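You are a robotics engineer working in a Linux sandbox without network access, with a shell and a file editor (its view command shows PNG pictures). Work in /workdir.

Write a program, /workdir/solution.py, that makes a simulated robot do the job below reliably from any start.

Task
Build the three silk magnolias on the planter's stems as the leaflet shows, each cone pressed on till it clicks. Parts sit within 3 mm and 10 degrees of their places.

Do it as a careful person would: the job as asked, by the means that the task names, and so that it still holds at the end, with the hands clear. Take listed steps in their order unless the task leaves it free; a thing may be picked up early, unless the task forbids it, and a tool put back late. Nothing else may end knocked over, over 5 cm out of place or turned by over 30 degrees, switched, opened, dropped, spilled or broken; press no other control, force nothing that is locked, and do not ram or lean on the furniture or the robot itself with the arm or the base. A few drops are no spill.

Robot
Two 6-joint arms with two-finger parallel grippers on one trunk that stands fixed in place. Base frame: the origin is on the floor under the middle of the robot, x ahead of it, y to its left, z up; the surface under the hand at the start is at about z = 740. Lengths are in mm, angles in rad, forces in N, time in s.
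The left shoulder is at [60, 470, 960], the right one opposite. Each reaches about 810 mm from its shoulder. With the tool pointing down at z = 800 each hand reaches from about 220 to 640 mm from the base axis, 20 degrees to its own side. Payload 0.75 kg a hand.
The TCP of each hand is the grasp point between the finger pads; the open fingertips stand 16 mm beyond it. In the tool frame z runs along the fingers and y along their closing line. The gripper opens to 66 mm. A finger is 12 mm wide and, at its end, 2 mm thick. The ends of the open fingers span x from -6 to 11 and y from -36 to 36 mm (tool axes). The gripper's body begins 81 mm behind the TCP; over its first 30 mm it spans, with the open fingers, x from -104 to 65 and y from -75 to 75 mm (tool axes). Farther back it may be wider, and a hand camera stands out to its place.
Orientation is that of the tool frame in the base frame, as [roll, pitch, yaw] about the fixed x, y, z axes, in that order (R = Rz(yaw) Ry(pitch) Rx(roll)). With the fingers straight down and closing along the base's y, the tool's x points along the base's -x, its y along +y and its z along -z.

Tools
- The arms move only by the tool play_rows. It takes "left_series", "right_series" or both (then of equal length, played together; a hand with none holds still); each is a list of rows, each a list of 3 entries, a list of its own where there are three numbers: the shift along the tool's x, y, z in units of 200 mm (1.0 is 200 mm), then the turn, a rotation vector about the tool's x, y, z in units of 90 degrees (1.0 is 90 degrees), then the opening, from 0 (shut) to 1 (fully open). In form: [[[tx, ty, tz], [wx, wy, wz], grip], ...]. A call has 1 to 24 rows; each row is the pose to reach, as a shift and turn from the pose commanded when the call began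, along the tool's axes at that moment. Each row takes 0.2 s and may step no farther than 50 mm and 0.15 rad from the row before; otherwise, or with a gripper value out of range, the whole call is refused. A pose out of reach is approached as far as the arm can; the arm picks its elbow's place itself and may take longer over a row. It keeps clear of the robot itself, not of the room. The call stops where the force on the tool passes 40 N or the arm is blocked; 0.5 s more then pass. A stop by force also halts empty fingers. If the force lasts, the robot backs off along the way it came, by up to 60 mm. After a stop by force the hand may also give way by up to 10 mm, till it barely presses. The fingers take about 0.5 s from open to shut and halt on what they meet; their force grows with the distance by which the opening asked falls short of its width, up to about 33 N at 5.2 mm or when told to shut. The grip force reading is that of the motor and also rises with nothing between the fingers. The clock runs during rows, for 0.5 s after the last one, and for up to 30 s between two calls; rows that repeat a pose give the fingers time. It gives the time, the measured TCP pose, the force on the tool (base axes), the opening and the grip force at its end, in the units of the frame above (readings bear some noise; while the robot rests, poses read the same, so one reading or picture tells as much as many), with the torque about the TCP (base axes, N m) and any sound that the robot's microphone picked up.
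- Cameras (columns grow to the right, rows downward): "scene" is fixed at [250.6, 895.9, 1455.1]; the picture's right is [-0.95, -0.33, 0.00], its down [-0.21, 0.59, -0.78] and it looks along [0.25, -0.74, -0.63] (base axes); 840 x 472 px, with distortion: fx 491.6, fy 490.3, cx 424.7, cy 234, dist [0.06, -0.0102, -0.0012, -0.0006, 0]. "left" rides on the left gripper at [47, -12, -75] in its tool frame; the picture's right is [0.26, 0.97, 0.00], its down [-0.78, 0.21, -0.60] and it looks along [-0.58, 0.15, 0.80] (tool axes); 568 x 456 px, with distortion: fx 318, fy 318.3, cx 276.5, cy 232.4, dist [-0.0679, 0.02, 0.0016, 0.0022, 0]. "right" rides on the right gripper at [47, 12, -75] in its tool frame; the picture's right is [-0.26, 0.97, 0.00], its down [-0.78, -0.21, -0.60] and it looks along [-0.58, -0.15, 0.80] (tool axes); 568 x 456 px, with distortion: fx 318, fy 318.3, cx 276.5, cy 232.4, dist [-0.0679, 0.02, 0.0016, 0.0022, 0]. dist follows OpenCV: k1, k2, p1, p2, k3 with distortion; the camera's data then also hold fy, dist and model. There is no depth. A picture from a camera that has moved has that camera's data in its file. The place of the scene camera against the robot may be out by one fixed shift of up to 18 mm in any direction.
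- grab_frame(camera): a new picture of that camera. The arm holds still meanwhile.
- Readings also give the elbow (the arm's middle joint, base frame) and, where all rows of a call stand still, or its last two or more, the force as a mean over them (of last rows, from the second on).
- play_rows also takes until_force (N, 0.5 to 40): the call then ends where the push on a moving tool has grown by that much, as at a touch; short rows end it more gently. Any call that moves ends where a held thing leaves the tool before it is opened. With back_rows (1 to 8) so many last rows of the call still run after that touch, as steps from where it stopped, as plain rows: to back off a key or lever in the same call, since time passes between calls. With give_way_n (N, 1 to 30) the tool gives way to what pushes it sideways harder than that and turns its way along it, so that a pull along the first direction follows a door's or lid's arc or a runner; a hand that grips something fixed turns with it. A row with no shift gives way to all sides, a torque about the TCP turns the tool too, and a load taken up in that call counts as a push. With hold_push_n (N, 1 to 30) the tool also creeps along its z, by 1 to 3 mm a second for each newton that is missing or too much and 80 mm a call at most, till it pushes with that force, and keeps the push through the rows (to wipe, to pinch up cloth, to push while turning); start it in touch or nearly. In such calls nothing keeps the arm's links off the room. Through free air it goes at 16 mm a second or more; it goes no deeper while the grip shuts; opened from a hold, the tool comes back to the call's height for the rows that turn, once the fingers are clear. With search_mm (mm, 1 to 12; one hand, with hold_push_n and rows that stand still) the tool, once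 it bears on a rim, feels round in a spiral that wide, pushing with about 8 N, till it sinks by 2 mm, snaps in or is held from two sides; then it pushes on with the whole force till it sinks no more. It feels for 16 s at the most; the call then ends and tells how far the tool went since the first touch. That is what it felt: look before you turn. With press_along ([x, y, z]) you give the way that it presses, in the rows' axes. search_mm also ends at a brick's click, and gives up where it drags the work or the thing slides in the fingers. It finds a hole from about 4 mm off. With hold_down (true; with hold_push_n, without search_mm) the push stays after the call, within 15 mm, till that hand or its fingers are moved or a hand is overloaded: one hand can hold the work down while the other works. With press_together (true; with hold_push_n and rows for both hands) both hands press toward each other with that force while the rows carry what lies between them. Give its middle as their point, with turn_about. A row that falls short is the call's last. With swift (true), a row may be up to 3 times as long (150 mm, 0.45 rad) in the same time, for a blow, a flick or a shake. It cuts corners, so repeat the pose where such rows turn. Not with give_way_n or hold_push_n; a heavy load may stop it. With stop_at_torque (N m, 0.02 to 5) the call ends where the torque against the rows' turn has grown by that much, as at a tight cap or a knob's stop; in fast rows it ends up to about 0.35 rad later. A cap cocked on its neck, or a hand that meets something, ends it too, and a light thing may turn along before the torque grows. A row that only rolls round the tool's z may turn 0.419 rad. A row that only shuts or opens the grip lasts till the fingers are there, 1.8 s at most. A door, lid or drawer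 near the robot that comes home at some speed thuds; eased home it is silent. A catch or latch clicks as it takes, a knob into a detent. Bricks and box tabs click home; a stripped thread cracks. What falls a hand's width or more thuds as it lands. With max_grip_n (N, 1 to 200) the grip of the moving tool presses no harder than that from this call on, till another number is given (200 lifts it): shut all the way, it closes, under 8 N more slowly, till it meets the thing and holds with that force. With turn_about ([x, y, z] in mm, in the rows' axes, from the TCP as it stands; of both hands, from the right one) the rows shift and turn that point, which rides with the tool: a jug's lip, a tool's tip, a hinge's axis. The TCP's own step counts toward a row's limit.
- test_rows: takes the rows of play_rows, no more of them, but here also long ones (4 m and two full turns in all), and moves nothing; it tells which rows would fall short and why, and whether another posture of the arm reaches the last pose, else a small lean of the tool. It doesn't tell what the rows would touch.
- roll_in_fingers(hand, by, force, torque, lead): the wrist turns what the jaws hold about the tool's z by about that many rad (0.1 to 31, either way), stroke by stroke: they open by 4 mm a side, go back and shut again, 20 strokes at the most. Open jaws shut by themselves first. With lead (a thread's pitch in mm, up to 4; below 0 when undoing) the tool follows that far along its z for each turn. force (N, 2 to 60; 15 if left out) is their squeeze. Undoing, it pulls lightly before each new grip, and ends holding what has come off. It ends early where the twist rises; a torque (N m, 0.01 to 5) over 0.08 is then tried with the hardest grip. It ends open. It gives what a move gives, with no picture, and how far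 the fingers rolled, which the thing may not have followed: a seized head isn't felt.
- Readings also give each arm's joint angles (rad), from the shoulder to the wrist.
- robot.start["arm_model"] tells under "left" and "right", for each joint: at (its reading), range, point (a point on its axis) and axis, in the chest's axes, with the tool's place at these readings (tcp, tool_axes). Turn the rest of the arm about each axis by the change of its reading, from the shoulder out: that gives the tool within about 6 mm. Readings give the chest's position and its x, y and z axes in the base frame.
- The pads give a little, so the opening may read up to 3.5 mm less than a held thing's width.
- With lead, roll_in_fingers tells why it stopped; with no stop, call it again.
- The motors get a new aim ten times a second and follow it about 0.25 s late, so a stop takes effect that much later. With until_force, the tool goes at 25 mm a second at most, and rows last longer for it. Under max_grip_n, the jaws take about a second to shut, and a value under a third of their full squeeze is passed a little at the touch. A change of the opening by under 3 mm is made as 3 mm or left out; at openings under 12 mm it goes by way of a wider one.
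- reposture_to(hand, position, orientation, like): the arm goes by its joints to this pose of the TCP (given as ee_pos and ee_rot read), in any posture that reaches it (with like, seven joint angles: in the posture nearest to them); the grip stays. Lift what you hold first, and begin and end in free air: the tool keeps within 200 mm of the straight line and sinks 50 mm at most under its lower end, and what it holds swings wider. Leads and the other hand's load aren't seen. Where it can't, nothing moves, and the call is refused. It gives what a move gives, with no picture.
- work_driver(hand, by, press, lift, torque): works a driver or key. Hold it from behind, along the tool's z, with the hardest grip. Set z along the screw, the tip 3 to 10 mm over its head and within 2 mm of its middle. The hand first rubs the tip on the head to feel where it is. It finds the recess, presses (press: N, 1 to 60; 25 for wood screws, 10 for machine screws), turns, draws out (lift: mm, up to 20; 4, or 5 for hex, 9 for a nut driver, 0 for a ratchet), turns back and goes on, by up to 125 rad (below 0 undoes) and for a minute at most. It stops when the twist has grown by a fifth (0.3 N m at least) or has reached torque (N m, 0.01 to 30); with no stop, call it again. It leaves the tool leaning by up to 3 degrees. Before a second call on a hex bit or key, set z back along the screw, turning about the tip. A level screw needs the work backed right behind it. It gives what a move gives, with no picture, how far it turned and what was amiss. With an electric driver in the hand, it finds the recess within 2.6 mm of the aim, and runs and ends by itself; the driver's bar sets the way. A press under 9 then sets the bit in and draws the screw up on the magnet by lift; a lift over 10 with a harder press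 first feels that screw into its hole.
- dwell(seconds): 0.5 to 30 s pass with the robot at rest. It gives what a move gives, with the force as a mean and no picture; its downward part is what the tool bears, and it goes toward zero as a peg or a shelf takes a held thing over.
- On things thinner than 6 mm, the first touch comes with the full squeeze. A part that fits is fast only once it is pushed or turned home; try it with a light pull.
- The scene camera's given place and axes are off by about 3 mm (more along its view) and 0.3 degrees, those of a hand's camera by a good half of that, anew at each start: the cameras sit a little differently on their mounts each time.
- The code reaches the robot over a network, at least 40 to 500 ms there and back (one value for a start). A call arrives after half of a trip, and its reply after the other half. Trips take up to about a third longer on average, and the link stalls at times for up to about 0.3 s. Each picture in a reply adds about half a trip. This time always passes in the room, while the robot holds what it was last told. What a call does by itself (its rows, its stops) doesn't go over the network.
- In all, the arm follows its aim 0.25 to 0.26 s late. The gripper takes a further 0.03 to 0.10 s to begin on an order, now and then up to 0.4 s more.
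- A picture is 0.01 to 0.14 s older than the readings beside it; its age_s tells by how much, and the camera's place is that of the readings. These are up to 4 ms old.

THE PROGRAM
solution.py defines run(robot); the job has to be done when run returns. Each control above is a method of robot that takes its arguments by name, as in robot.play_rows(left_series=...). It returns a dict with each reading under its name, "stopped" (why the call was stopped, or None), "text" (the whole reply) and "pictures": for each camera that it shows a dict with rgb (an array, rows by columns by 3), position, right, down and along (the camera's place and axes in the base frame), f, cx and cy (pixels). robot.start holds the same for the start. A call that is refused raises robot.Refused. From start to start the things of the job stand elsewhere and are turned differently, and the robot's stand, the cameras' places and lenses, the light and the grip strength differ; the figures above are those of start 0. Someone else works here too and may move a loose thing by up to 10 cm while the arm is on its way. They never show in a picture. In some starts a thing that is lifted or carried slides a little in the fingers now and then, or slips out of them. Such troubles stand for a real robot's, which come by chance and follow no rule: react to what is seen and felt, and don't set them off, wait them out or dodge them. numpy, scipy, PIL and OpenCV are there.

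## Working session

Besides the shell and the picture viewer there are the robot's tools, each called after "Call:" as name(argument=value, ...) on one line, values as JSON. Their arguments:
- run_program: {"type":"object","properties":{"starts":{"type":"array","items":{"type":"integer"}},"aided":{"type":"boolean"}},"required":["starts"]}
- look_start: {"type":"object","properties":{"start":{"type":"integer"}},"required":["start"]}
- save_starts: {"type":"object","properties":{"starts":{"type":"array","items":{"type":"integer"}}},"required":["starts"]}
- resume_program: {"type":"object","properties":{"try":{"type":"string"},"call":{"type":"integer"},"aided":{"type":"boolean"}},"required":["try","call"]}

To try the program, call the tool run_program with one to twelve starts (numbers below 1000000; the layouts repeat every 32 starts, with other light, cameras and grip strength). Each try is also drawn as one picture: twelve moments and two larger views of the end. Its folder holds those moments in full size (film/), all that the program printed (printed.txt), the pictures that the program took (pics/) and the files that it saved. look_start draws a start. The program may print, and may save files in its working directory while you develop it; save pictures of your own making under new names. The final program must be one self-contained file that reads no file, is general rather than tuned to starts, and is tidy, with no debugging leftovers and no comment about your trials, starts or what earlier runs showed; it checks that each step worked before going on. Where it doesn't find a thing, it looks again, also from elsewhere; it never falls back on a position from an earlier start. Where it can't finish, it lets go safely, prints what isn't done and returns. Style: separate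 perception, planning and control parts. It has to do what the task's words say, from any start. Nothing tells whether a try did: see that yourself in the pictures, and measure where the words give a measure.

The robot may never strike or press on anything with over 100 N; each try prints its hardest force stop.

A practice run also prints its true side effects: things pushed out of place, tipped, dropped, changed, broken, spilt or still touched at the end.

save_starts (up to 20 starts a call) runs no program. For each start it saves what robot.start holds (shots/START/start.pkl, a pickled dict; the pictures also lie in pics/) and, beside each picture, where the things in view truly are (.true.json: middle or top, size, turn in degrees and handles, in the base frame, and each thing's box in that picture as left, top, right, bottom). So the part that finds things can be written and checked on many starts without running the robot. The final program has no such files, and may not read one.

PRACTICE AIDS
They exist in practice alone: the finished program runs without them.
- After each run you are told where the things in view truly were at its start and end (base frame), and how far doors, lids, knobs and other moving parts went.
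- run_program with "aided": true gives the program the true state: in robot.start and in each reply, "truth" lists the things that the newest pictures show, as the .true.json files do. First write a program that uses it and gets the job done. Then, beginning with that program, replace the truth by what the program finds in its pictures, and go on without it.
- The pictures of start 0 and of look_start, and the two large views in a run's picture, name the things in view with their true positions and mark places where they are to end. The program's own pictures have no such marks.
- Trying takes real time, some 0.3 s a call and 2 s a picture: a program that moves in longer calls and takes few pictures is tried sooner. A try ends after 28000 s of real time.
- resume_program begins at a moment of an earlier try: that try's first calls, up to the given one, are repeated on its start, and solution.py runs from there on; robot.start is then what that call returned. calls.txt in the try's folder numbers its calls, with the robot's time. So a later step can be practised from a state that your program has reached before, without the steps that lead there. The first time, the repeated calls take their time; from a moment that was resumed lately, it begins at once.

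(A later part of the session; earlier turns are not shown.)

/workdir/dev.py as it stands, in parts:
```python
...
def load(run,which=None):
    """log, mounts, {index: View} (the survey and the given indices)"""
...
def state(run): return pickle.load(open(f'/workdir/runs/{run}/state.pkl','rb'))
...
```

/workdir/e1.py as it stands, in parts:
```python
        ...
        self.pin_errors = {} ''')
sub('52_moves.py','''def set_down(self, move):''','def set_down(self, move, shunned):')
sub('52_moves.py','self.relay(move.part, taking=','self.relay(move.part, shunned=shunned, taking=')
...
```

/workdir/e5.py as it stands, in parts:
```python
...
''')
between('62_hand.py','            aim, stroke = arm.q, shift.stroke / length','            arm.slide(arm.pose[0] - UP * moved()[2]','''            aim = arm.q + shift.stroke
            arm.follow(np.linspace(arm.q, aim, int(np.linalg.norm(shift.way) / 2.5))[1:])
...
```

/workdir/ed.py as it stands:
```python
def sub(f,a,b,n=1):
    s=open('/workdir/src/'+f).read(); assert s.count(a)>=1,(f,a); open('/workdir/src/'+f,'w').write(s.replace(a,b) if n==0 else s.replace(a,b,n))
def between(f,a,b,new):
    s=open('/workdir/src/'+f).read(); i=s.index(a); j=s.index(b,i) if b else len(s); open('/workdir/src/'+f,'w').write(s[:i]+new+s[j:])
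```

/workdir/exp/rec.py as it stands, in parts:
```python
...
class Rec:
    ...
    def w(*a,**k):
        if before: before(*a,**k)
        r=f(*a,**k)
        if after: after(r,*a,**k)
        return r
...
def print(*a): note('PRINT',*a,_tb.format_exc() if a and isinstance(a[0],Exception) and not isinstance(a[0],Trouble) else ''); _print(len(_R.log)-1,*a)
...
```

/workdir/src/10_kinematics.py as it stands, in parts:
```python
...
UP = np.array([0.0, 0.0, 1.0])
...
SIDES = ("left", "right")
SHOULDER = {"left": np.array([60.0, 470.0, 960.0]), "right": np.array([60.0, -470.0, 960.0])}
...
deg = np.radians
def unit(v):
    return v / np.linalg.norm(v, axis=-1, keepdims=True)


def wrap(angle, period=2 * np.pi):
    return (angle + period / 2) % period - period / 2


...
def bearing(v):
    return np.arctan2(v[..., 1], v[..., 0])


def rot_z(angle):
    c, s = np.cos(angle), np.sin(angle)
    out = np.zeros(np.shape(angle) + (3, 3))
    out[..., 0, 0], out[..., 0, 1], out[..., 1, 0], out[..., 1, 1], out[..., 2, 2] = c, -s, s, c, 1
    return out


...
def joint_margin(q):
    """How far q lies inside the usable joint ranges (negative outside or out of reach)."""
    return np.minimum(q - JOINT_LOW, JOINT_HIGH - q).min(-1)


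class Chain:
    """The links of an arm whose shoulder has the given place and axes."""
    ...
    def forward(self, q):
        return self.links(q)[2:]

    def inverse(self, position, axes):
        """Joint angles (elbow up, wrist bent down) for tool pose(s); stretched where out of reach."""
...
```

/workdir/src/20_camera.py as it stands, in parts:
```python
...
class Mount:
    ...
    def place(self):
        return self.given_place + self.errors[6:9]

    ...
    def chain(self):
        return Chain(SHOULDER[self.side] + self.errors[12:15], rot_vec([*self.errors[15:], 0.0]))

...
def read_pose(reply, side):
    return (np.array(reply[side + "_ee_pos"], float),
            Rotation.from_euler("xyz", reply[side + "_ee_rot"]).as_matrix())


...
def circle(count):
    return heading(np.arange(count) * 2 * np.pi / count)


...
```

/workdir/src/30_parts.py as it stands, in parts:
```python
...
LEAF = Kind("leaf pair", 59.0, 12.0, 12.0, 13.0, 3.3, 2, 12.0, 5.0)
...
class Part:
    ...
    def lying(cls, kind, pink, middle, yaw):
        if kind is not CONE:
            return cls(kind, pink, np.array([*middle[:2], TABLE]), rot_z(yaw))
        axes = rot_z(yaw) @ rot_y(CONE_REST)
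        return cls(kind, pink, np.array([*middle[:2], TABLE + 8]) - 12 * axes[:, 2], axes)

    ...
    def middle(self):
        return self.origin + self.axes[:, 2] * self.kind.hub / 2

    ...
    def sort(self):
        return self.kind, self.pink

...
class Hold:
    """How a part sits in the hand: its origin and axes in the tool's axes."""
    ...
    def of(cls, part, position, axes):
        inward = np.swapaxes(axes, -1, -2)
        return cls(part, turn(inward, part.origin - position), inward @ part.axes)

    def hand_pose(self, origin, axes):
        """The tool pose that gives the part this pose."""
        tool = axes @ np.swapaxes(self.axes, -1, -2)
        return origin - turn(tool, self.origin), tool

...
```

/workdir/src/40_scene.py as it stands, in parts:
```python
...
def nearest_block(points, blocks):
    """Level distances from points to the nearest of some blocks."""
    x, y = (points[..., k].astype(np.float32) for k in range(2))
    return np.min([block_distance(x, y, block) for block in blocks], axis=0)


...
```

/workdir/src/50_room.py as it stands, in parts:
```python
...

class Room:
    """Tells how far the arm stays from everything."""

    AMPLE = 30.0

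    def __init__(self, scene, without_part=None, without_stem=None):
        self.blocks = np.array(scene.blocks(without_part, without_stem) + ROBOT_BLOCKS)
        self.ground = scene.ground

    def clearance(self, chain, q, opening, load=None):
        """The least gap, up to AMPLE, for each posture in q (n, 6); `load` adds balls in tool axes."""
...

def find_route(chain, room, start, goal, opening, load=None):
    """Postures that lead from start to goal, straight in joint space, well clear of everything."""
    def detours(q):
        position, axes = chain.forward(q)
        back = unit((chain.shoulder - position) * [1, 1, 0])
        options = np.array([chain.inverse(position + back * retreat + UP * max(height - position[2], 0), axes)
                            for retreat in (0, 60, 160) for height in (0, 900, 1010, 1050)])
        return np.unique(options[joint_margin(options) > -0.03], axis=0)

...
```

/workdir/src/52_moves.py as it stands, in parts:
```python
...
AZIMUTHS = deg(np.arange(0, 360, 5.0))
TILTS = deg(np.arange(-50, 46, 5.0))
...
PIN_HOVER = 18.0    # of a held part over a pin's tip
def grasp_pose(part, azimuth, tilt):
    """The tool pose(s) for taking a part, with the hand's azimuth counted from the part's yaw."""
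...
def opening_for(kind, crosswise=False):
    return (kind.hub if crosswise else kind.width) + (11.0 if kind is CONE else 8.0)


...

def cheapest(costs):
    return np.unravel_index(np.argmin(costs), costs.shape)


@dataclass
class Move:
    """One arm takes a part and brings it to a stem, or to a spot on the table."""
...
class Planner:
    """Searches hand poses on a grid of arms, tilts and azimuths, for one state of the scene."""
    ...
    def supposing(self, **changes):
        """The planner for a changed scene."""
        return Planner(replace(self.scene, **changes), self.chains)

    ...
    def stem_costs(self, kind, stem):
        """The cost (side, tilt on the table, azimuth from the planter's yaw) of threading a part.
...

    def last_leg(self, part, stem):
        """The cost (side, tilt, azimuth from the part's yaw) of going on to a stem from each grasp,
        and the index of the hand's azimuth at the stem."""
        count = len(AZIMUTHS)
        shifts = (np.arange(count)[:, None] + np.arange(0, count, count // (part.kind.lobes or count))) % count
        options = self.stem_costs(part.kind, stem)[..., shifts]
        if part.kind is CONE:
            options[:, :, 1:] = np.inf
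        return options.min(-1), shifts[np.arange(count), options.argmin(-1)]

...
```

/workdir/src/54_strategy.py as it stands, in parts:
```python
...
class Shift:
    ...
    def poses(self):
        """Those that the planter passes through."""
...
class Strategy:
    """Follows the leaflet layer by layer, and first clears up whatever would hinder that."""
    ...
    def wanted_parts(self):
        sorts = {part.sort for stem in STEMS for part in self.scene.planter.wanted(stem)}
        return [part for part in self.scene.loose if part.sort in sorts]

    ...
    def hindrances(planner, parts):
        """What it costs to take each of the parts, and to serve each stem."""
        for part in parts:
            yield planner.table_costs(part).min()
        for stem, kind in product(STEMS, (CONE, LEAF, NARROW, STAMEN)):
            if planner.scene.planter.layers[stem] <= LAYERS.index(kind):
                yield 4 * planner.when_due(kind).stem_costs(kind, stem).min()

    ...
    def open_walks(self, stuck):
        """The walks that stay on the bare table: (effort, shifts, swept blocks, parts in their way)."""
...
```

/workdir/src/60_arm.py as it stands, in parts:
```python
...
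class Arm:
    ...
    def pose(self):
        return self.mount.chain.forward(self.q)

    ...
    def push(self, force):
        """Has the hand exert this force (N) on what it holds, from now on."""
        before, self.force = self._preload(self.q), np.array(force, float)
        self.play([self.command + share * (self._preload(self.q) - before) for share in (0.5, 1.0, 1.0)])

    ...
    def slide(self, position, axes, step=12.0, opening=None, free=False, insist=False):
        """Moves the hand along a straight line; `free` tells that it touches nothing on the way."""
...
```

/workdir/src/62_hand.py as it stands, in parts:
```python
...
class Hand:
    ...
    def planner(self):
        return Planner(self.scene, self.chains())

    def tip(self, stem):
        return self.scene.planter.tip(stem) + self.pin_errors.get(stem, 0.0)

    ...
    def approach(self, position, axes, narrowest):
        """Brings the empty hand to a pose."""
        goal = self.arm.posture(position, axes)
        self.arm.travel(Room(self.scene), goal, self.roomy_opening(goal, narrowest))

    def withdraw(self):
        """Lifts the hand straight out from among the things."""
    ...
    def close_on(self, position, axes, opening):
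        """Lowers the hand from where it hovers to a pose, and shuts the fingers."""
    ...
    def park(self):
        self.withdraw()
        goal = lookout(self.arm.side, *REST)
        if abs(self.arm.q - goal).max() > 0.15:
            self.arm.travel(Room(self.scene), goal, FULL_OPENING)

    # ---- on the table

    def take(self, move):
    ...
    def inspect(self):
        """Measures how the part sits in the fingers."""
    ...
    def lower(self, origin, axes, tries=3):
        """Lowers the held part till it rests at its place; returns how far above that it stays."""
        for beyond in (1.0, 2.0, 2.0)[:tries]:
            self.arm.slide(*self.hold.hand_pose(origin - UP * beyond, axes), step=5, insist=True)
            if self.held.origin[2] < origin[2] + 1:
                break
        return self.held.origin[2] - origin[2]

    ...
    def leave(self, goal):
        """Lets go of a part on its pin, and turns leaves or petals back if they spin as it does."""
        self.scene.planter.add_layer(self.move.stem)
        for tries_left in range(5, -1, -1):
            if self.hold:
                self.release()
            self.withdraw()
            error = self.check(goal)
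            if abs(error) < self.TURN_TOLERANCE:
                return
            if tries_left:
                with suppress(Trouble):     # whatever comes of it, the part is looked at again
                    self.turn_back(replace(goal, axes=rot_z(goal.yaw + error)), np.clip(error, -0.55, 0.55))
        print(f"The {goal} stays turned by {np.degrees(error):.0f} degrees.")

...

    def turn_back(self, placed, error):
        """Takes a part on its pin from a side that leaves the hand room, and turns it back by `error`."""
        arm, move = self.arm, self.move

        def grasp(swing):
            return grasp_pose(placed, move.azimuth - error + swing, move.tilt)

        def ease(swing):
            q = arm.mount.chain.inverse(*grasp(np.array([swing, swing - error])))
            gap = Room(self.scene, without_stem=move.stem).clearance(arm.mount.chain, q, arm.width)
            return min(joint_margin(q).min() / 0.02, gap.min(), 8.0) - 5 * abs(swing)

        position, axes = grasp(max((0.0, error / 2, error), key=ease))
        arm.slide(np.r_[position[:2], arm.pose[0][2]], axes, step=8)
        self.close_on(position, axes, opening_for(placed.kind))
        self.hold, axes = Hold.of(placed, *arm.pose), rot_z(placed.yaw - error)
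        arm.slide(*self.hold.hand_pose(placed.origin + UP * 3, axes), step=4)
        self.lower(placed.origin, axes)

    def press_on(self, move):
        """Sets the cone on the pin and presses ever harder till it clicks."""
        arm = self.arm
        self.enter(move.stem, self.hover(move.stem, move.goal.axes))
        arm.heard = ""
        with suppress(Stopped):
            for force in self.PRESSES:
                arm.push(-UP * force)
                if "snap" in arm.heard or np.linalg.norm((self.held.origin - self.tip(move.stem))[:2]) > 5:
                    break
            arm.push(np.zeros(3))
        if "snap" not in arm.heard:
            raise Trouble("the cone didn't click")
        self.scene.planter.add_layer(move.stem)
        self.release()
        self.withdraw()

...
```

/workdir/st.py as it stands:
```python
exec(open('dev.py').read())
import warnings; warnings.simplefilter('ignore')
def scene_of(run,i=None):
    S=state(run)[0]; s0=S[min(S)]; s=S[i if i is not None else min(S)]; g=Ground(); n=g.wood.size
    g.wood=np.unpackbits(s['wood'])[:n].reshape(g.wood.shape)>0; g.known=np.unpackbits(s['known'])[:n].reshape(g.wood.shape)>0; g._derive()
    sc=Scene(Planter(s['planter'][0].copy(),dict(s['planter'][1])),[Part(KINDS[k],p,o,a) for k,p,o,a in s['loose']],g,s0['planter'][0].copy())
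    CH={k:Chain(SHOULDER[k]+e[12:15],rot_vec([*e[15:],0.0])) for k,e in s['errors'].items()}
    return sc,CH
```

```bash
cd /workdir && export OMP_NUM_THREADS=1 OPENBLAS_NUM_THREADS=1 && python3 - <<'EOF'
from ed import *
between('50_room.py','def find_route(',None,'''# The grades of a leg of a route: the gap it keeps, how fast the gap must grow from a tighter end, its cost.
LEG_GRADES = ((22.0, 0.1, 0.0), (10.0, 0.1, 1.0), (3.0, 0.05, 3.0), (0.0, 0.0, 7.0))


def find_route(chain, room, start, goal, opening, load=None):
    """Postures that lead from start to goal, straight in joint space, well clear of everything; or None."""
    def detours(q):
        position, axes = chain.forward(q)
        back = unit((chain.shoulder - position) * [1, 1, 0])
        options = np.array([chain.inverse(position + back * retreat + UP * max(height - position[2], 0), axes)
                            for retreat in (0, 60, 160) for height in (0, 900, 1010, 1050)])
        return np.unique(options[joint_margin(options) > -0.03], axis=0)

    def travel(a, b):
        return abs((b - a) * [600, 600, 400, 150, 200, 120]).max(-1)

    def tightness(a, b, middle_leg=False):
        gaps = room.clearance(chain, np.linspace(a, b, int(travel(a, b) / 14) + 2), opening, load)
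        run = np.linspace(0, travel(a, b), len(gaps))
        for wanted, growth, cost in LEG_GRADES:
            needed = np.minimum(gaps[0] + growth * run - 2, wanted)
            if (gaps >= (np.minimum(needed, gaps[-1] + growth * run[::-1] - 2) if middle_leg else needed)).all():
                return cost
        return np.inf

    outs, ins = ([(via, tightness(end, via) + travel(end, via) / 1000) for via in [end, *detours(end)]]
                 for end in (start, goal))
    options = [(first + last + travel(a, b) / 1000, a, b) for (a, first), (b, last) in product(outs, ins)]
    least, route = np.inf, None
    for cost, a, b in sorted(options, key=lambda option: option[0]):
        if cost < least and (total := cost + 1.5 * tightness(a, b, True)) < least:
            least, route = total, [start, a, b, goal]
    return route and ([q for last, q in zip(route, route[1:]) if travel(last, q) > 1] or [goal])


def find_sidestep(chain, room, start, opening, load):
    """The least level shift that brings a load out from under the flowers, so that it can be lifted past them."""
    position, axes = chain.forward(start)
    lengths = np.arange(0.0, 71.0, 10.0)
    shifts = circle(16)[:, None] * lengths[:, None]
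    q = chain.inverse(position + shifts, axes)
    loaded, empty = (room.clearance(chain, q.reshape(-1, 6), opening, balls).reshape(q.shape[:2])
                     for balls in (load, None))
    open_way = ((loaded > loaded[0, 0] - 1) & (empty > min(empty[0, 0], 8) - 1)
                & (joint_margin(q) > min(joint_margin(start), 0) - 0.02))
    costs = lengths / 10 - np.minimum(loaded, 6.0)
    return shifts[cheapest(np.where(np.logical_and.accumulate(open_way, axis=1), costs, np.inf))]
''')
sub('52_moves.py','''def cheapest(costs):
    return np.unravel_index(np.argmin(costs), costs.shape)


''','')
sub('50_room.py','''class Room:
''','''def cheapest(costs):
    return np.unravel_index(np.argmin(costs), costs.shape)


class Room:
''')
sub('62_hand.py','''        self.withdraw()
        self.inspect()

    def confirm''','''        self.withdraw()
        sidestep = find_sidestep(arm.mount.chain, Room(self.scene), arm.q, arm.width, self.hold.balls())
        if sidestep.any():
            arm.slide(arm.pose[0] + sidestep, arm.pose[1])
        self.inspect()

    def confirm''')
sub('52_moves.py','''    def last_leg(''','''    def turning_grasp(self, move, twist, near):
        """The hand's azimuth and tilt for taking a part on its stem, and how much of `twist` it can turn it by.

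        Other things being equal, the azimuth is to be `near` a given one."""
        costs = self.stem_costs(move.part.kind, move.stem)[SIDES.index(move.side)]
        azimuths, swept, options = self.scene.planter.pose[2] + AZIMUTHS, costs, []
        for steps in range(1, 10):
            swept = np.maximum(swept, np.roll(costs, -steps * int(np.sign(twist)), axis=1))
            turned = np.clip(twist, -AZIMUTHS[steps], AZIMUTHS[steps])
            total = swept + abs(wrap(azimuths - near)) + abs(twist - turned) / deg(4)
            tilt, azimuth = cheapest(total)
            options.append((total[tilt, azimuth], azimuths[azimuth], TILTS[tilt], turned))
        cost, *grasp = min(options)
        return grasp if np.isfinite(cost) else (near, move.tilt, np.clip(twist, -deg(6), deg(6)))

    def last_leg(''')
between('62_hand.py','    def turn_back(','    def press_on(','''    def turn_back(self, placed, error):
        """Takes a part on its pin, and turns it back by as much of `error` as the arm has room for."""
        arm, move = self.arm, self.move
        azimuth, tilt, twist = self.planner.turning_grasp(move, -error, move.goal.yaw + move.azimuth)
        position, axes = grasp_pose(placed, azimuth - placed.yaw, tilt)
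        opening = opening_for(placed.kind)
        self.approach(position + UP * (self.tip(move.stem)[2] + PIN_HOVER - placed.origin[2]), axes, opening)
        self.close_on(position, axes, opening)
        self.hold, axes = Hold.of(placed, *arm.pose), rot_z(placed.yaw + twist)
        arm.slide(*self.hold.hand_pose(placed.origin + UP * 3, axes), step=4)
        self.lower(placed.origin, axes)

''')
sub('62_hand.py','''                    self.turn_back(replace(goal, axes=rot_z(goal.yaw + error)), np.clip(error, -0.55, 0.55))''',
'''                    self.turn_back(replace(goal, axes=rot_z(goal.yaw + error)), error)''')
sub('62_hand.py','for tries_left in range(5, -1, -1):','for tries_left in range(8, -1, -1):')
EOF
cat > t_p3.py <<'EOF'
from st import *
np.set_printoptions(precision=1,suppress=True,linewidth=200)
run,side='023_start68','left'
S,H=state(run); L=pickle.load(open(f'runs/{run}/log.pkl','rb'))
scene,chains=scene_of(run,86); err=S[86]['errors'][side]; ch=chains[side]; nom=Chain(SHOULDER[side])
scene.loose.remove(min(scene.loose,key=lambda p:np.linalg.norm(p.middle[:2]-[526,297])))
k,p,o,a=H[94]; hold=Hold(Part.lying(LEAF,False,(0,0),0),o,a)
q=nom.inverse(*read_pose(L[93][2],side))+err[:6]; goal=nom.inverse(*read_pose(L[96][2],side))+err[:6]
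room=Room(scene); t=time.time(); s=find_sidestep(ch,room,q,13,hold.balls()); print('sidestep',s,time.time()-t)
p,ax=ch.forward(q); q1=ch.inverse(p+s,ax); t=time.time(); r=find_route(ch,room,q1,goal,13,hold.balls()); print(time.time()-t)
for a_,b_ in zip([q1]+r,r): print(ch.forward(b_)[0],room.clearance(ch,np.linspace(a_,b_,12),13,hold.balls()))
run='023_start70'; scene,chains=scene_of(run,261); scene.planter.layers[0]=1; P=Planner(scene,chains)
c=P.stem_costs(LEAF,0)
for s in (0,1):
    for t in range(len(TILTS)):
        if np.isfinite(c[s,t]).any(): print(SIDES[s],round(np.degrees(TILTS[t])),np.degrees(AZIMUTHS[np.isfinite(c[s,t])]).round(),c[s,t][np.isfinite(c[s,t])].min().round(1))
m=Move(Part.lying(LEAF,False,(0,0),0),'right',deg(140),deg(35),scene.planter.place(0,LEAF),0)
for tw in (38,-38,7,80): print(tw,np.degrees(P.turning_grasp(m,deg(tw),scene.planter.pose[2]+deg(140))),np.degrees(scene.planter.pose[2]))
EOF
python3 t_p3.py
```

```text
sidestep [18.5  7.7  0. ] 0.006335735321044922
0.048856496810913086
[ 540.4  308.2 1050. ] [ 9.5  7.2  6.1  5.7 11.3 27.9 30.  30.  30.  30.  30.  30. ]
[571.8  90.  991.6] [30.  30.  30.  30.  30.  30.  30.  30.  30.  26.8 14.2  8.1]
left 15 [110. 115. 120. 125. 130. 135. 140. 145. 150. 155. 160. 165. 170. 175. 180. 185. 190. 195. 220. 225. 230. 235. 240. 245. 250. 255. 260. 265. 270. 275. 280. 285. 290. 295. 300. 305.] 1.0
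left 20 [115. 120. 125. 130. 135. 140. 145. 150. 155. 160. 165. 170. 175. 180. 185. 190. 195. 220. 225. 230. 235. 240. 245. 250. 255. 260. 265. 270. 275. 280. 285. 290. 295. 300. 305.] 0.4
left 25 [115. 120. 125. 130. 135. 140. 145. 150. 155. 160. 165. 170. 175. 180. 185. 190. 195. 200. 220. 225. 230. 235. 240. 245. 250. 255. 260. 265. 270. 275. 280. 285. 290. 295. 300.] 0.2
left 30 [115. 120. 125. 130. 135. 140. 145. 150. 155. 160. 165. 170. 175. 180. 185. 190. 195. 200. 215. 220. 225. 230. 235. 240. 245. 250. 255. 260. 265. 270. 275. 280. 285. 290. 295. 300.] 0.2
left 35 [115. 120. 125. 130. 135. 140. 145. 150. 155. 160. 165. 170. 175. 180. 185. 190. 195. 200. 215. 220. 225. 230. 235. 240. 245. 250. 255. 260. 265. 270. 275. 280. 285. 290. 295. 300.] 0.4
left 40 [115. 120. 125. 130. 135. 140. 145. 150. 155. 160. 165. 170. 175. 180. 185. 190. 195. 200. 215. 220. 225. 230. 235. 240. 245. 250. 255. 260. 265. 270. 275. 280. 285. 290. 295. 300.] 1.1
left 45 [115. 120. 125. 130. 135. 140. 145. 150. 155. 160. 165. 195. 200. 215. 220. 225. 230. 235. 240. 245. 250. 255. 260. 265. 270. 275. 280. 285. 290. 295. 300.] 1.8
right 35 [290. 295. 320. 325.] 1.5
right 40 [280. 285. 290. 295. 300. 315. 320. 325. 330. 335. 340.] 1.1
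right 45 [270. 275. 280. 285. 290. 295. 300. 315. 320. 325. 330. 335. 340. 345.] 1.7
38 [377.2  45.   30. ] 107.1853120794219
-38 [407.2  45.  -30. ] 107.1853120794219
7 [392.2  40.    7. ] 107.1853120794219
80 [377.2  45.   30. ] 107.1853120794219
```

```bash
cd /workdir && export OMP_NUM_THREADS=1 OPENBLAS_NUM_THREADS=1 && python3 - <<'EOF'
from ed import *
sub('62_hand.py','self.planner.turning_grasp(move, -error, move.goal.yaw + move.azimuth)','self.planner.turning_grasp(move, -error, bearing(arm.pose[1][:, 0]))')
EOF
for s in 64 66 70; do echo == $s; grep -E "SHIFT|planter|shifted|PRINT" runs/023_start$s/notes.txt | sed 's/array//g' | cut -c1-170; done; awk '$1>=596' runs/023_start67/notes.txt | sed 's/array//g' | cut -c1-130
```

```text
== 64
42 64 planter 18 [609.63 127.62   1.69] 1296 0.84 []
42 64 SHIFT left 1 [33.54 25.28  0.  ] [609.63 127.62   1.69] [627.01 151.97   1.56] stroke [ 0.08  0.06 -0.1  -0.1  -0.01  0.16]
60 127   shifted [628.34 154.29   1.55]
71 155 planter 4 [628.29 154.38   1.56] 544 0.89 []
71 155 SHIFT left 1 [24.42 13.7   0.  ] [628.29 154.38   1.56] [641.73 168.71   1.47] stroke [ 0.04  0.06 -0.11 -0.01  0.06  0.04]
91 200   shifted [643.65 173.06   1.46]
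100 220 planter 4 [643.18 172.67   1.46] 538 0.87 []
100 220 SHIFT left 1 [-27.82   3.16   0.  ] [643.18 172.67   1.46] [628.45 175.04   1.56] stroke [-0.01 -0.09  0.15 -0.04 -0.06  0.04]
116 251   shifted [630.99 176.83   1.55]
125 269 planter 4 [631.69 176.66   1.55] 485 0.84 []
125 269 SHIFT left -1 [-49.56  30.12  -0.  ] [631.69 176.66   1.55] [606.97 203.7    1.35] stroke [-0.02 -0.16  0.32  0.26  0.1  -0.3 ]
143 314 PRINT the left arm fell short of a pose 
155 344 planter 4 [607.62 194.65   1.33] 567 0.91 []
== 66
42 70 planter 18 [519.82 -50.68   1.5 ] 1256 0.90 []
72 192 SHIFT right -1 [-79.62  53.64  -0.  ] [519.82 -50.68   1.5 ] [481.53  -7.23   1.16] stroke [ 0.21 -0.11  0.18 -0.09 -0.13  0.24]
90 258   shifted [482.82 -10.39   1.17]
100 280 planter 4 [482.12 -10.89   1.17] 548 0.89 []
== 70
42 60 planter 18 [523.46 115.65   1.59] 1176 0.89 []
59 113 SHIFT left 1 [-75.98  -1.51   0.  ] [523.46 115.65   1.59] [481.96 119.74   1.87] stroke [-0.1  -0.18  0.29  0.06 -0.08 -0.15]
80 170   shifted [480.81 120.94   1.88]
88 191 planter 4 [481.35 120.98   1.88] 570 0.89 []
88 191 SHIFT left 1 [-28.13 -31.19   0.  ] [481.35 120.98   1.88] [469.78  96.51   2.03] stroke [-0.11 -0.03  0.04  0.04 -0.04 -0.13]
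106 234   shifted [467.55  99.61   2.03]
114 249 planter 4 [466.63 100.21   2.04] 562 0.90 []
147 323 SHIFT right -1 [-37.55 -18.82  -0.  ] [466.63 100.21   2.04] [447.24  88.76   1.88] stroke [ 0.04 -0.12  0.22 -0.15 -0.03  0.2 ]
164 358   shifted [448.15  86.94   1.88]
173 379 planter 4 [449.33  87.24   1.87] 579 0.90 []
191 413 PRINT the leaf pair isn't where it was 
297 565 PRINT The leaf pair stays turned by -38 degrees. 
446 795 PRINT the pink narrow petal ring sits too far askew in the fingers 
597 1142   sink [ 3.4  1.5 -0. ] elbow 1.05
598 1144   sink [ 4.5  1.4 -0. ] elbow 1.05
600 1146   hold (([-7.2,  0.1, -4. ]), '-8.6') w 13.0 
606 1154   sink [ 1.5  0.6 -0.2] elbow 1.08
607 1156   sink [ 1.8  0.7 -0.3] elbow 1.08
609 1158   hold (([-7.3,  0.2, -4.1]), '-11.4') w 13.0 
612 1163   sink [ 0.2  0.3 -1.4] elbow 1.30
613 1165   sink [ 1.1  0.4 -1.3] elbow 1.30
615 1166   hold (([-7.3,  0.2, -4.1]), '-11.6') w 13.0 
622 1176   sink [-1.3 -0.4 -1.9] elbow 1.36
623 1178   sink [-1.2 -0.4 -2.6] elbow 1.36
624 1179   sink [-0.3 -0.2 -2.8] elbow 1.35
626 1181   hold (([-7.2,  0.2, -4. ]), '-9.6') w 13.0 
628 1185   sink [ 1.1 -0.3 -1.8] elbow 1.32
629 1187   sink [ 3.2 -0.4 -1.7] elbow 1.31
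631 1188   hold (([-7.2,  0.2, -4. ]), '-7.9') w 13.0 
631 1188 PRINT the cone won't go onto the pin 
637 1205   lower [0.7 1.8 1.6]
642 1214 look right [ 338. -180. 1142.] missing []
644 1218 look right [ 364. -142. 1059.] missing []
646 1223 look right [ 622. -308. 1079.] missing []
649 1231 look left [ 407.  122. 1141.] missing []
649 1231 planter 4 [580.45 -62.49   1.52] 310 0.89 []
649 1231 MOVE cone [ 411. -128.] left [  0. -35.] -> 0 4.8
651 1236   pinS [ 0.3 -0.8]
654 1244   refind (([ 6. , -5.7]), '-0') 
654 1244 PRINT the cone or its neighbours lie otherwise than planned 
654 1244 MOVE cone [ 417. -134.] left [  0. -40.] -> 0 5.9
657 1253   pinS [-0.7  0.3]
660 1262   refind (([0.3, 0. ]), '-1') 
667 1272   grip 13.9 [ 417.3 -134.2  751.6]
669 1274   hold (([-1.1,  0.1, -0.6]), '3.3') w 13.9 
669 1274 PRINT the cone sits too far askew in the fingers 
672 1283   lower [0.4 0.2 0.6]
675 1288 MOVE cone [365.  80.] left [  0. -35.] -> 0 7.6
677 1295   pinS [0.4 0. ]
679 1301   refind (([ 2.5, -0.3]), '-2') 
682 1306   grip 13.7 [369.2  79.2 750.8]
684 1308   hold (([-0.9,  0.1, -0.5]), '3.1') w 13.7 
687 1317   hold (([-0.7,  0. , -0.4]), '1.9') w 13.7 
689 1321   sink [ 0.8 -0.  -6.7] elbow 0.61
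690 1321   hold (([-0.6,  0. , -0.4]), '3.6') w 13.7 
690 1321   entered [ 1.2 -0.3 -6.5] pinerr [-0.01 -0.57  0.  ]
691 1323 EVENT None snap
691 1323   push -8.0 [579.7 -61.9 960. ] [-2.7, 3.1, 15.1]
692 1324   push 0.0 [580.1 -62.1 960.1] [1.7, -2.6, 9.7]
697 1336 END
```

```bash
cd /workdir && export OMP_NUM_THREADS=1 OPENBLAS_NUM_THREADS=1 && cat > cones.py <<'EOF'
import glob,re,sys
rows=[]
for f in sorted(sum((glob.glob(f'runs/{g}/notes.txt') for g in sys.argv[1:]),[])):
    N=[re.sub(r'array|[\[\]\(\),\']',' ',l).split() for l in open(f)]
    idx=[i for i,l in enumerate(N) if len(l)>2 and l[2] in('MOVE','END','SHIFT')]
    for a,b in zip(idx,idx[1:]):
        if N[a][2]=='MOVE' and N[a][3]=='cone' and len(N[a])==12:
            seg=N[a:b]; H=[l for l in seg if len(l)>2 and l[2]=='hold']
            if not H: continue
            k=next((j for j,l in enumerate(seg) if l[2]=='sink'),len(seg)); pre=[l for l in seg[:k] if l[2]=='hold'][-1]
            sinks=sum(l[2]=='sink' for l in seg); push=[l[3] for l in seg if l[2]=='push' and l[3]!='0.0']
            snap=any('snap' in l for l in seg); pr=' '.join(next((l[3:] for l in seg if l[2]=='PRINT'),[]))
            rows.append((float(pre[3]),f"{f.split('/')[1][:12]:12} {N[a][0]:>3} t{N[a][8]:>4} s{N[a][10]:>2} first {H[0][3]:>4} pre {pre[3]:>4} {pre[6]:>5} w{pre[8]} last {H[-1][6]:>5} sinks {sinks} push {push[-1] if push else '':>5} {'OK' if snap else 'FAIL '+pr[:30]}"))
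rows.sort()
ok=[r for r in rows if r[1].endswith('OK') and abs(r[0])<1.8]
for r in rows:
    if r not in ok: print(r[1])
print('others OK',len(ok),'sinks',[sum(f'sinks {k} ' in r[1] for r in ok) for k in range(1,9)])
EOF
python3 cones.py '02[1-3]_*'
```

```text
023_start67  556 t-40. s 0 first -6.8 pre -6.4   6.7 w13.1 last  -7.9 sinks 15 push       FAIL the cone won t go onto the pin
021_start2   555 t-40. s-1 first  -5. pre -4.6   1.7 w13.6 last   0.9 sinks 1 push -20.0 OK
023_start65  512 t-40. s 0 first -3.3 pre -3.2   3.5 w13.5 last   7.7 sinks 1 push  -8.0 OK
022_start60  566 t-40. s 0 first -3.1 pre  -3.   4.3 w13.2 last  -5.4 sinks 2 push -28.0 FAIL the cone didn t click
023_start70  638 t-40. s 0 first -2.9 pre -2.6   1.8 w13.8 last   6.2 sinks 2 push -16.0 OK
021_start0   343 t-40. s 0 first -2.7 pre -2.5   4.9 w13.3 last   6.1 sinks 1 push -12.0 OK
022_start60  462 t-40. s-1 first -2.7 pre -2.5  -0.3 w13.2 last  -7.8 sinks 3 push -28.0 FAIL the cone didn t click
022_start46  555 t-45. s-1 first  -3. pre -2.3  -1.6 w13.5 last  -2.0 sinks 1 push  -8.0 OK
023_start67  654 t-40. s 0 first -1.1 pre -1.1   3.3 w13.9 last   3.3 sinks 0 push       FAIL the cone sits too far askew in
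022_start32  471 t-40. s 1 first -0.2 pre -0.2  -1.0 w13.5 last  -1.0 sinks 0 push       FAIL the left arm was stopped: stop
others OK 66 sinks [54, 10, 1, 1, 0, 0, 0, 0]
```

```bash
cd /workdir && export OMP_NUM_THREADS=1 OPENBLAS_NUM_THREADS=1 && cat > t_walk.py <<'EOF'
from st import *
np.set_printoptions(precision=1,suppress=True,linewidth=200)
run=sys.argv[1]
for i in map(int,sys.argv[2:]):
    scene,chains=scene_of(run,i); s=Strategy(scene,chains); parts=s.wanted_parts(); costs=list(s.hindrances(s.alone,parts))
    print(i,scene.planter.pose*[1,1,57.3],'parts',[(str(p)[:6],p.middle[:2].round(),round(c,1)) for p,c in zip(parts,costs) if c>4],'stems',np.array(costs[len(parts):]))
    stuck=[p for p,c in zip(parts,costs) if c>=6]; limit=min(max(costs)-2,14.0); gc=cache(s.choose_grip); n=0
    for effort,shifts,swept,blockers in sorted(s.open_walks(stuck),key=lambda w:w[0]):
        if effort>22 or n>7: break
        near=[p for p in parts if p not in blockers+stuck and nearest_block(p.middle,swept[-1:])<130]; cs=[0]
        for c in s.hindrances(s.alone.supposing(planter=shifts[-1].outcome),stuck+near):
            cs.append(c)
            if c>=limit: break
        else:
            g=[gc(x) for x in shifts]; n+=np.isfinite(sum(g))
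            print('   effort %.1f max %.1f grips'%(effort,max(cs)),np.array(g),'total %.1f'%(effort+1.5*max(cs)+.7*sum(g)),[(x.stem,x.way[:2]) for x in shifts],(shifts[-1].poses[-1]-scene.home)*[1,1,57.3],len(blockers)) if np.isfinite(sum(g)) or effort<7 else None
EOF
timeout 550 python3 t_walk.py 023_start64 42 71 100 | sed 's/array//g; s/np.float64//g'
```

```text
42 [609.6 127.6  97. ] parts [] stems [ 3.9 15.8  inf  inf  1.5  0.9  0.7  0.7  1.   1.5  1.5  1.4]
   effort 2.4 max 11.8 grips [8.1] total 25.9 [(-1, ([-38.7,  16.4]))] [-20.8  17.3  -8.3] 0
   effort 2.5 max 6.9 grips [8.9] total 19.0 [(-1, ([-33.5, -25.3]))] [-17.4 -24.4  -7.5] 0
   effort 2.6 max 12.7 grips [8.8] total 27.8 [(-1, ([-25.3,  33.5]))] [-14.6  34.4  -5. ] 0
   effort 3.0 max 4.2 grips [9.] total 15.6 [(-1, ([-57.6,  -7.1]))] [-30.7  -6.7 -12.5] 0
   effort 3.2 max 5.1 grips [8.3] total 16.6 [(-1, ([-53.4,  22.7]))] [-28.4  23.2 -11.6] 0
   effort 3.5 max 9.2 grips [0.6 7. ] total 22.7 [(1, ([-10.9, -25.8])), (-1, ([-29.5,  -5.3]))] [-19.6 -28.4  -3.3] 0
   effort 3.6 max 12.1 grips [0.5 5.1] total 25.7 [(1, ([10.9, 25.8])), (-1, ([-29.9,  -2.2]))] [-11.1  23.2  -9.4] 0
   effort 3.6 max 11.9 grips [0.5 4.8] total 25.1 [(1, ([-3.4, 27.8])), (-1, ([-29.8,  -3.7]))] [-19.2  25.1  -6.5] 0
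71 [628.3 154.4  89.3] parts [] stems [ 3.5  8.   inf 15.2  1.5  0.9  0.7  0.7  1.   1.8  1.8  1.7]
   effort 2.6 max 10.6 grips [5.3] total 22.2 [(-1, ([-28. ,   0.3]))] [  3.7  26.3 -13.8] 0
   effort 3.2 max 6.9 grips [5.4] total 17.2 [(-1, ([-24.1,  14.3]))] [  6.3  40.4 -13.1] 0
   effort 3.6 max 13.1 grips [0.9 5. ] total 27.5 [(1, ([-28. ,   0.3])), (-1, ([-29.9,  -2.8]))] [-12.1  25.4  -8.1] 0
   effort 3.7 max 12.7 grips [5.3 0.9] total 27.0 [(-1, ([-28. ,   0.3])), (1, ([-29.8,   3.5]))] [-12.   28.9  -7.3] 0
   effort 4.2 max 6.4 grips [0.9 4.4] total 17.6 [(1, ([-24.1,  14.3])), (-1, ([-29.9,  -2.3]))] [-10.3  39.4  -9.1] 0
   effort 4.2 max 8.7 grips [5.4 0.8] total 21.5 [(-1, ([-24.1,  14.3])), (1, ([-29.8,   3.2]))] [-9.5 42.9 -6.6] 0
   effort 5.0 max 3.2 grips [0.9 4.4] total 13.5 [(1, ([-24.1,  14.3])), (-1, ([-54.8,  -4.2]))] [-23.7  36.5 -14.4] 0
   effort 5.1 max 4.4 grips [0.9 4.7] total 15.6 [(1, ([24.4, 13.7])), (-1, ([-29.8,   3. ]))] [ 16.1  41.9 -19.3] 0
100 [643.2 172.7  83.5] parts [] stems [1.9 6.1 inf 9.  1.5 0.9 0.7 0.7 0.9 2.  2.  2. ]
   effort 7.4 max 5.3 grips [1.  4.3] total 19.1 [(1, ([-41.7,   4.7])), (-1, ([-30. ,  -1.3]))] [ -4.5  47.6 -10.9] 0
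   effort 7.4 max 4.9 grips [0.9 4.4] total 18.5 [(1, ([-27.8,   3.2])), (-1, ([-30. ,   0.2]))] [  2.8  46.7 -13.9] 0
   effort 7.5 max 10.5 grips [0.9] total 23.9 [(1, ([-33.8,  25. ]))] [16.  69.3 -6. ] 0
   effort 7.5 max 5.7 grips [1.  4.2] total 19.7 [(1, ([-57.6,   6.6])), (-1, ([-29.8,  -3.1]))] [-13.   49.   -7.5] 0
   effort 7.6 max 3.5 grips [4.6] total 16.0 [(-1, ([-22.5,  16.7]))] [ 22.6  59.8 -18.9] 0
   effort 7.8 max 6.1 grips [1.1 4. ] total 20.4 [(1, ([-75.5,   8.6])), (-1, ([-29.6,  -5.1]))] [-22.7  51.1  -3.8] 0
   effort 8.1 max 9.8 grips [0.9] total 23.4 [(1, ([-11.2,  25.7]))] [ 28.6  70.2 -10.6] 0
   effort 8.3 max 7.8 grips [1.] total 20.6 [(1, ([-46.6,  34.5]))] [ 8.8 79.  -3.4] 0
```

```bash
cd /workdir && export OMP_NUM_THREADS=1 OPENBLAS_NUM_THREADS=1 && sed -i 's/if effort>22 or n>7: break/if effort>11: break/; s/) if np.isfinite(sum(g)) or effort<7 else None/) if effort+1.5*max(cs)+.7*sum(g)<float(os.environ.get("TOT",15.5))+(3 if len(shifts)==1 else 0) else None/' t_walk.py && (TOT=14.5 timeout 560 python3 t_walk.py 023_start64 42 > w1.txt & TOT=14 timeout 560 python3 t_walk.py 023_start64 71 100 > w2.txt; wait); cat w1.txt w2.txt | sed 's/array//g; s/np.float64//g' | cut -c1-150
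```

```text
42 [609.6 127.6  97. ] parts [] stems [ 3.9 15.8  inf  inf  1.5  0.9  0.7  0.7  1.   1.5  1.5  1.4]
   effort 3.0 max 4.2 grips [9.] total 15.6 [(-1, ([-57.6,  -7.1]))] [-30.7  -6.7 -12.5] 0
   effort 3.2 max 5.1 grips [8.3] total 16.6 [(-1, ([-53.4,  22.7]))] [-28.4  23.2 -11.6] 0
   effort 3.9 max 2.3 grips [8.8] total 13.6 [(-1, ([-75.4,  -9.3]))] [-40.5  -9.9 -16.2] 0
   effort 4.5 max 2.6 grips [0.8 7. ] total 14.0 [(1, ([ 16.9, -22.4])), (-1, ([-54.9,  -3.6]))] [-19.4 -27.6 -15. ] 0
   effort 4.7 max 3.5 grips [0.8 5.4] total 14.3 [(1, ([33.5, 25.3])), (-1, ([-55. ,   0.5]))] [-12.2  22.  -19.3] 0
   effort 5.1 max 3.1 grips [0.5 4.4] total 13.1 [(1, ([16.4, 38.7])), (-1, ([-54.9,  -2.7]))] [-22.   33.8 -16. ] 0
   effort 5.2 max 2.7 grips [0.7 6.2] total 14.1 [(1, ([22.4, 16.9])), (-1, ([-80. ,  -2.7]))] [-32.1   9.1 -22.1] 0
   effort 5.3 max 2.6 grips [0.9 4.8] total 13.3 [(1, ([46.3, 34.9])), (-1, ([-54.9,   3. ]))] [ -5.2  33.1 -21.9] 0
   effort 5.4 max 2.5 grips [8.9] total 15.4 [(-1, ([-46.3, -34.9]))] [-24.5 -34.2 -10.1] 1
   effort 5.5 max 1.9 grips [0.8 5.4] total 12.7 [(1, ([33.5, 25.3])), (-1, ([-80. ,   0.7]))] [-26.4  19.3 -24.5] 0
   effort 6.7 max 2.8 grips [8.4] total 16.7 [(-1, ([-70. ,  29.7]))] [-36.7  29.3 -15.4] 0
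   effort 10.2 max 4.3 grips [0.5] total 17.1 [(1, ([-11.7,  95.3]))] [-11.7  95.3   0. ] 0
71 [628.3 154.4  89.3] parts [] stems [ 3.5  8.   inf 15.2  1.5  0.9  0.7  0.7  1.   1.8  1.8  1.7]
   effort 5.0 max 3.2 grips [0.9 4.4] total 13.5 [(1, ([-24.1,  14.3])), (-1, ([-54.8,  -4.2]))] [-23.7  36.5 -14.4] 0
   effort 5.5 max 2.2 grips [0.9 4.6] total 12.7 [(1, ([24.4, 13.7])), (-1, ([-54.7,   5.5]))] [  2.4  41.5 -24.6] 0
   effort 6.3 max 3.6 grips [5.4] total 15.5 [(-1, ([-36.1,  21.4]))] [  0.3  46.7 -16. ] 0
   effort 7.2 max 2.3 grips [5.4] total 14.4 [(-1, ([-49.9,  29.6]))] [ -6.3  53.5 -19.3] 0
   effort 8.2 max 1.6 grips [5.4] total 14.3 [(-1, ([-65.4,  38.8]))] [-13.8  60.7 -23.1] 0
   effort 8.7 max 2.7 grips [5.5] total 16.6 [(-1, ([-28.4,  50.6]))] [  5.6  76.2 -14.8] 0
   effort 10.6 max 1.5 grips [5.5] total 16.8 [(-1, ([-37.2,  66.3]))] [  2.2  91.  -17.4] 0
100 [643.2 172.7  83.5] parts [] stems [1.9 6.1 inf 9.  1.5 0.9 0.7 0.7 0.9 2.  2.  2. ]
   effort 7.6 max 3.5 grips [4.6] total 16.0 [(-1, ([-22.5,  16.7]))] [ 22.6  59.8 -18.9] 0
```

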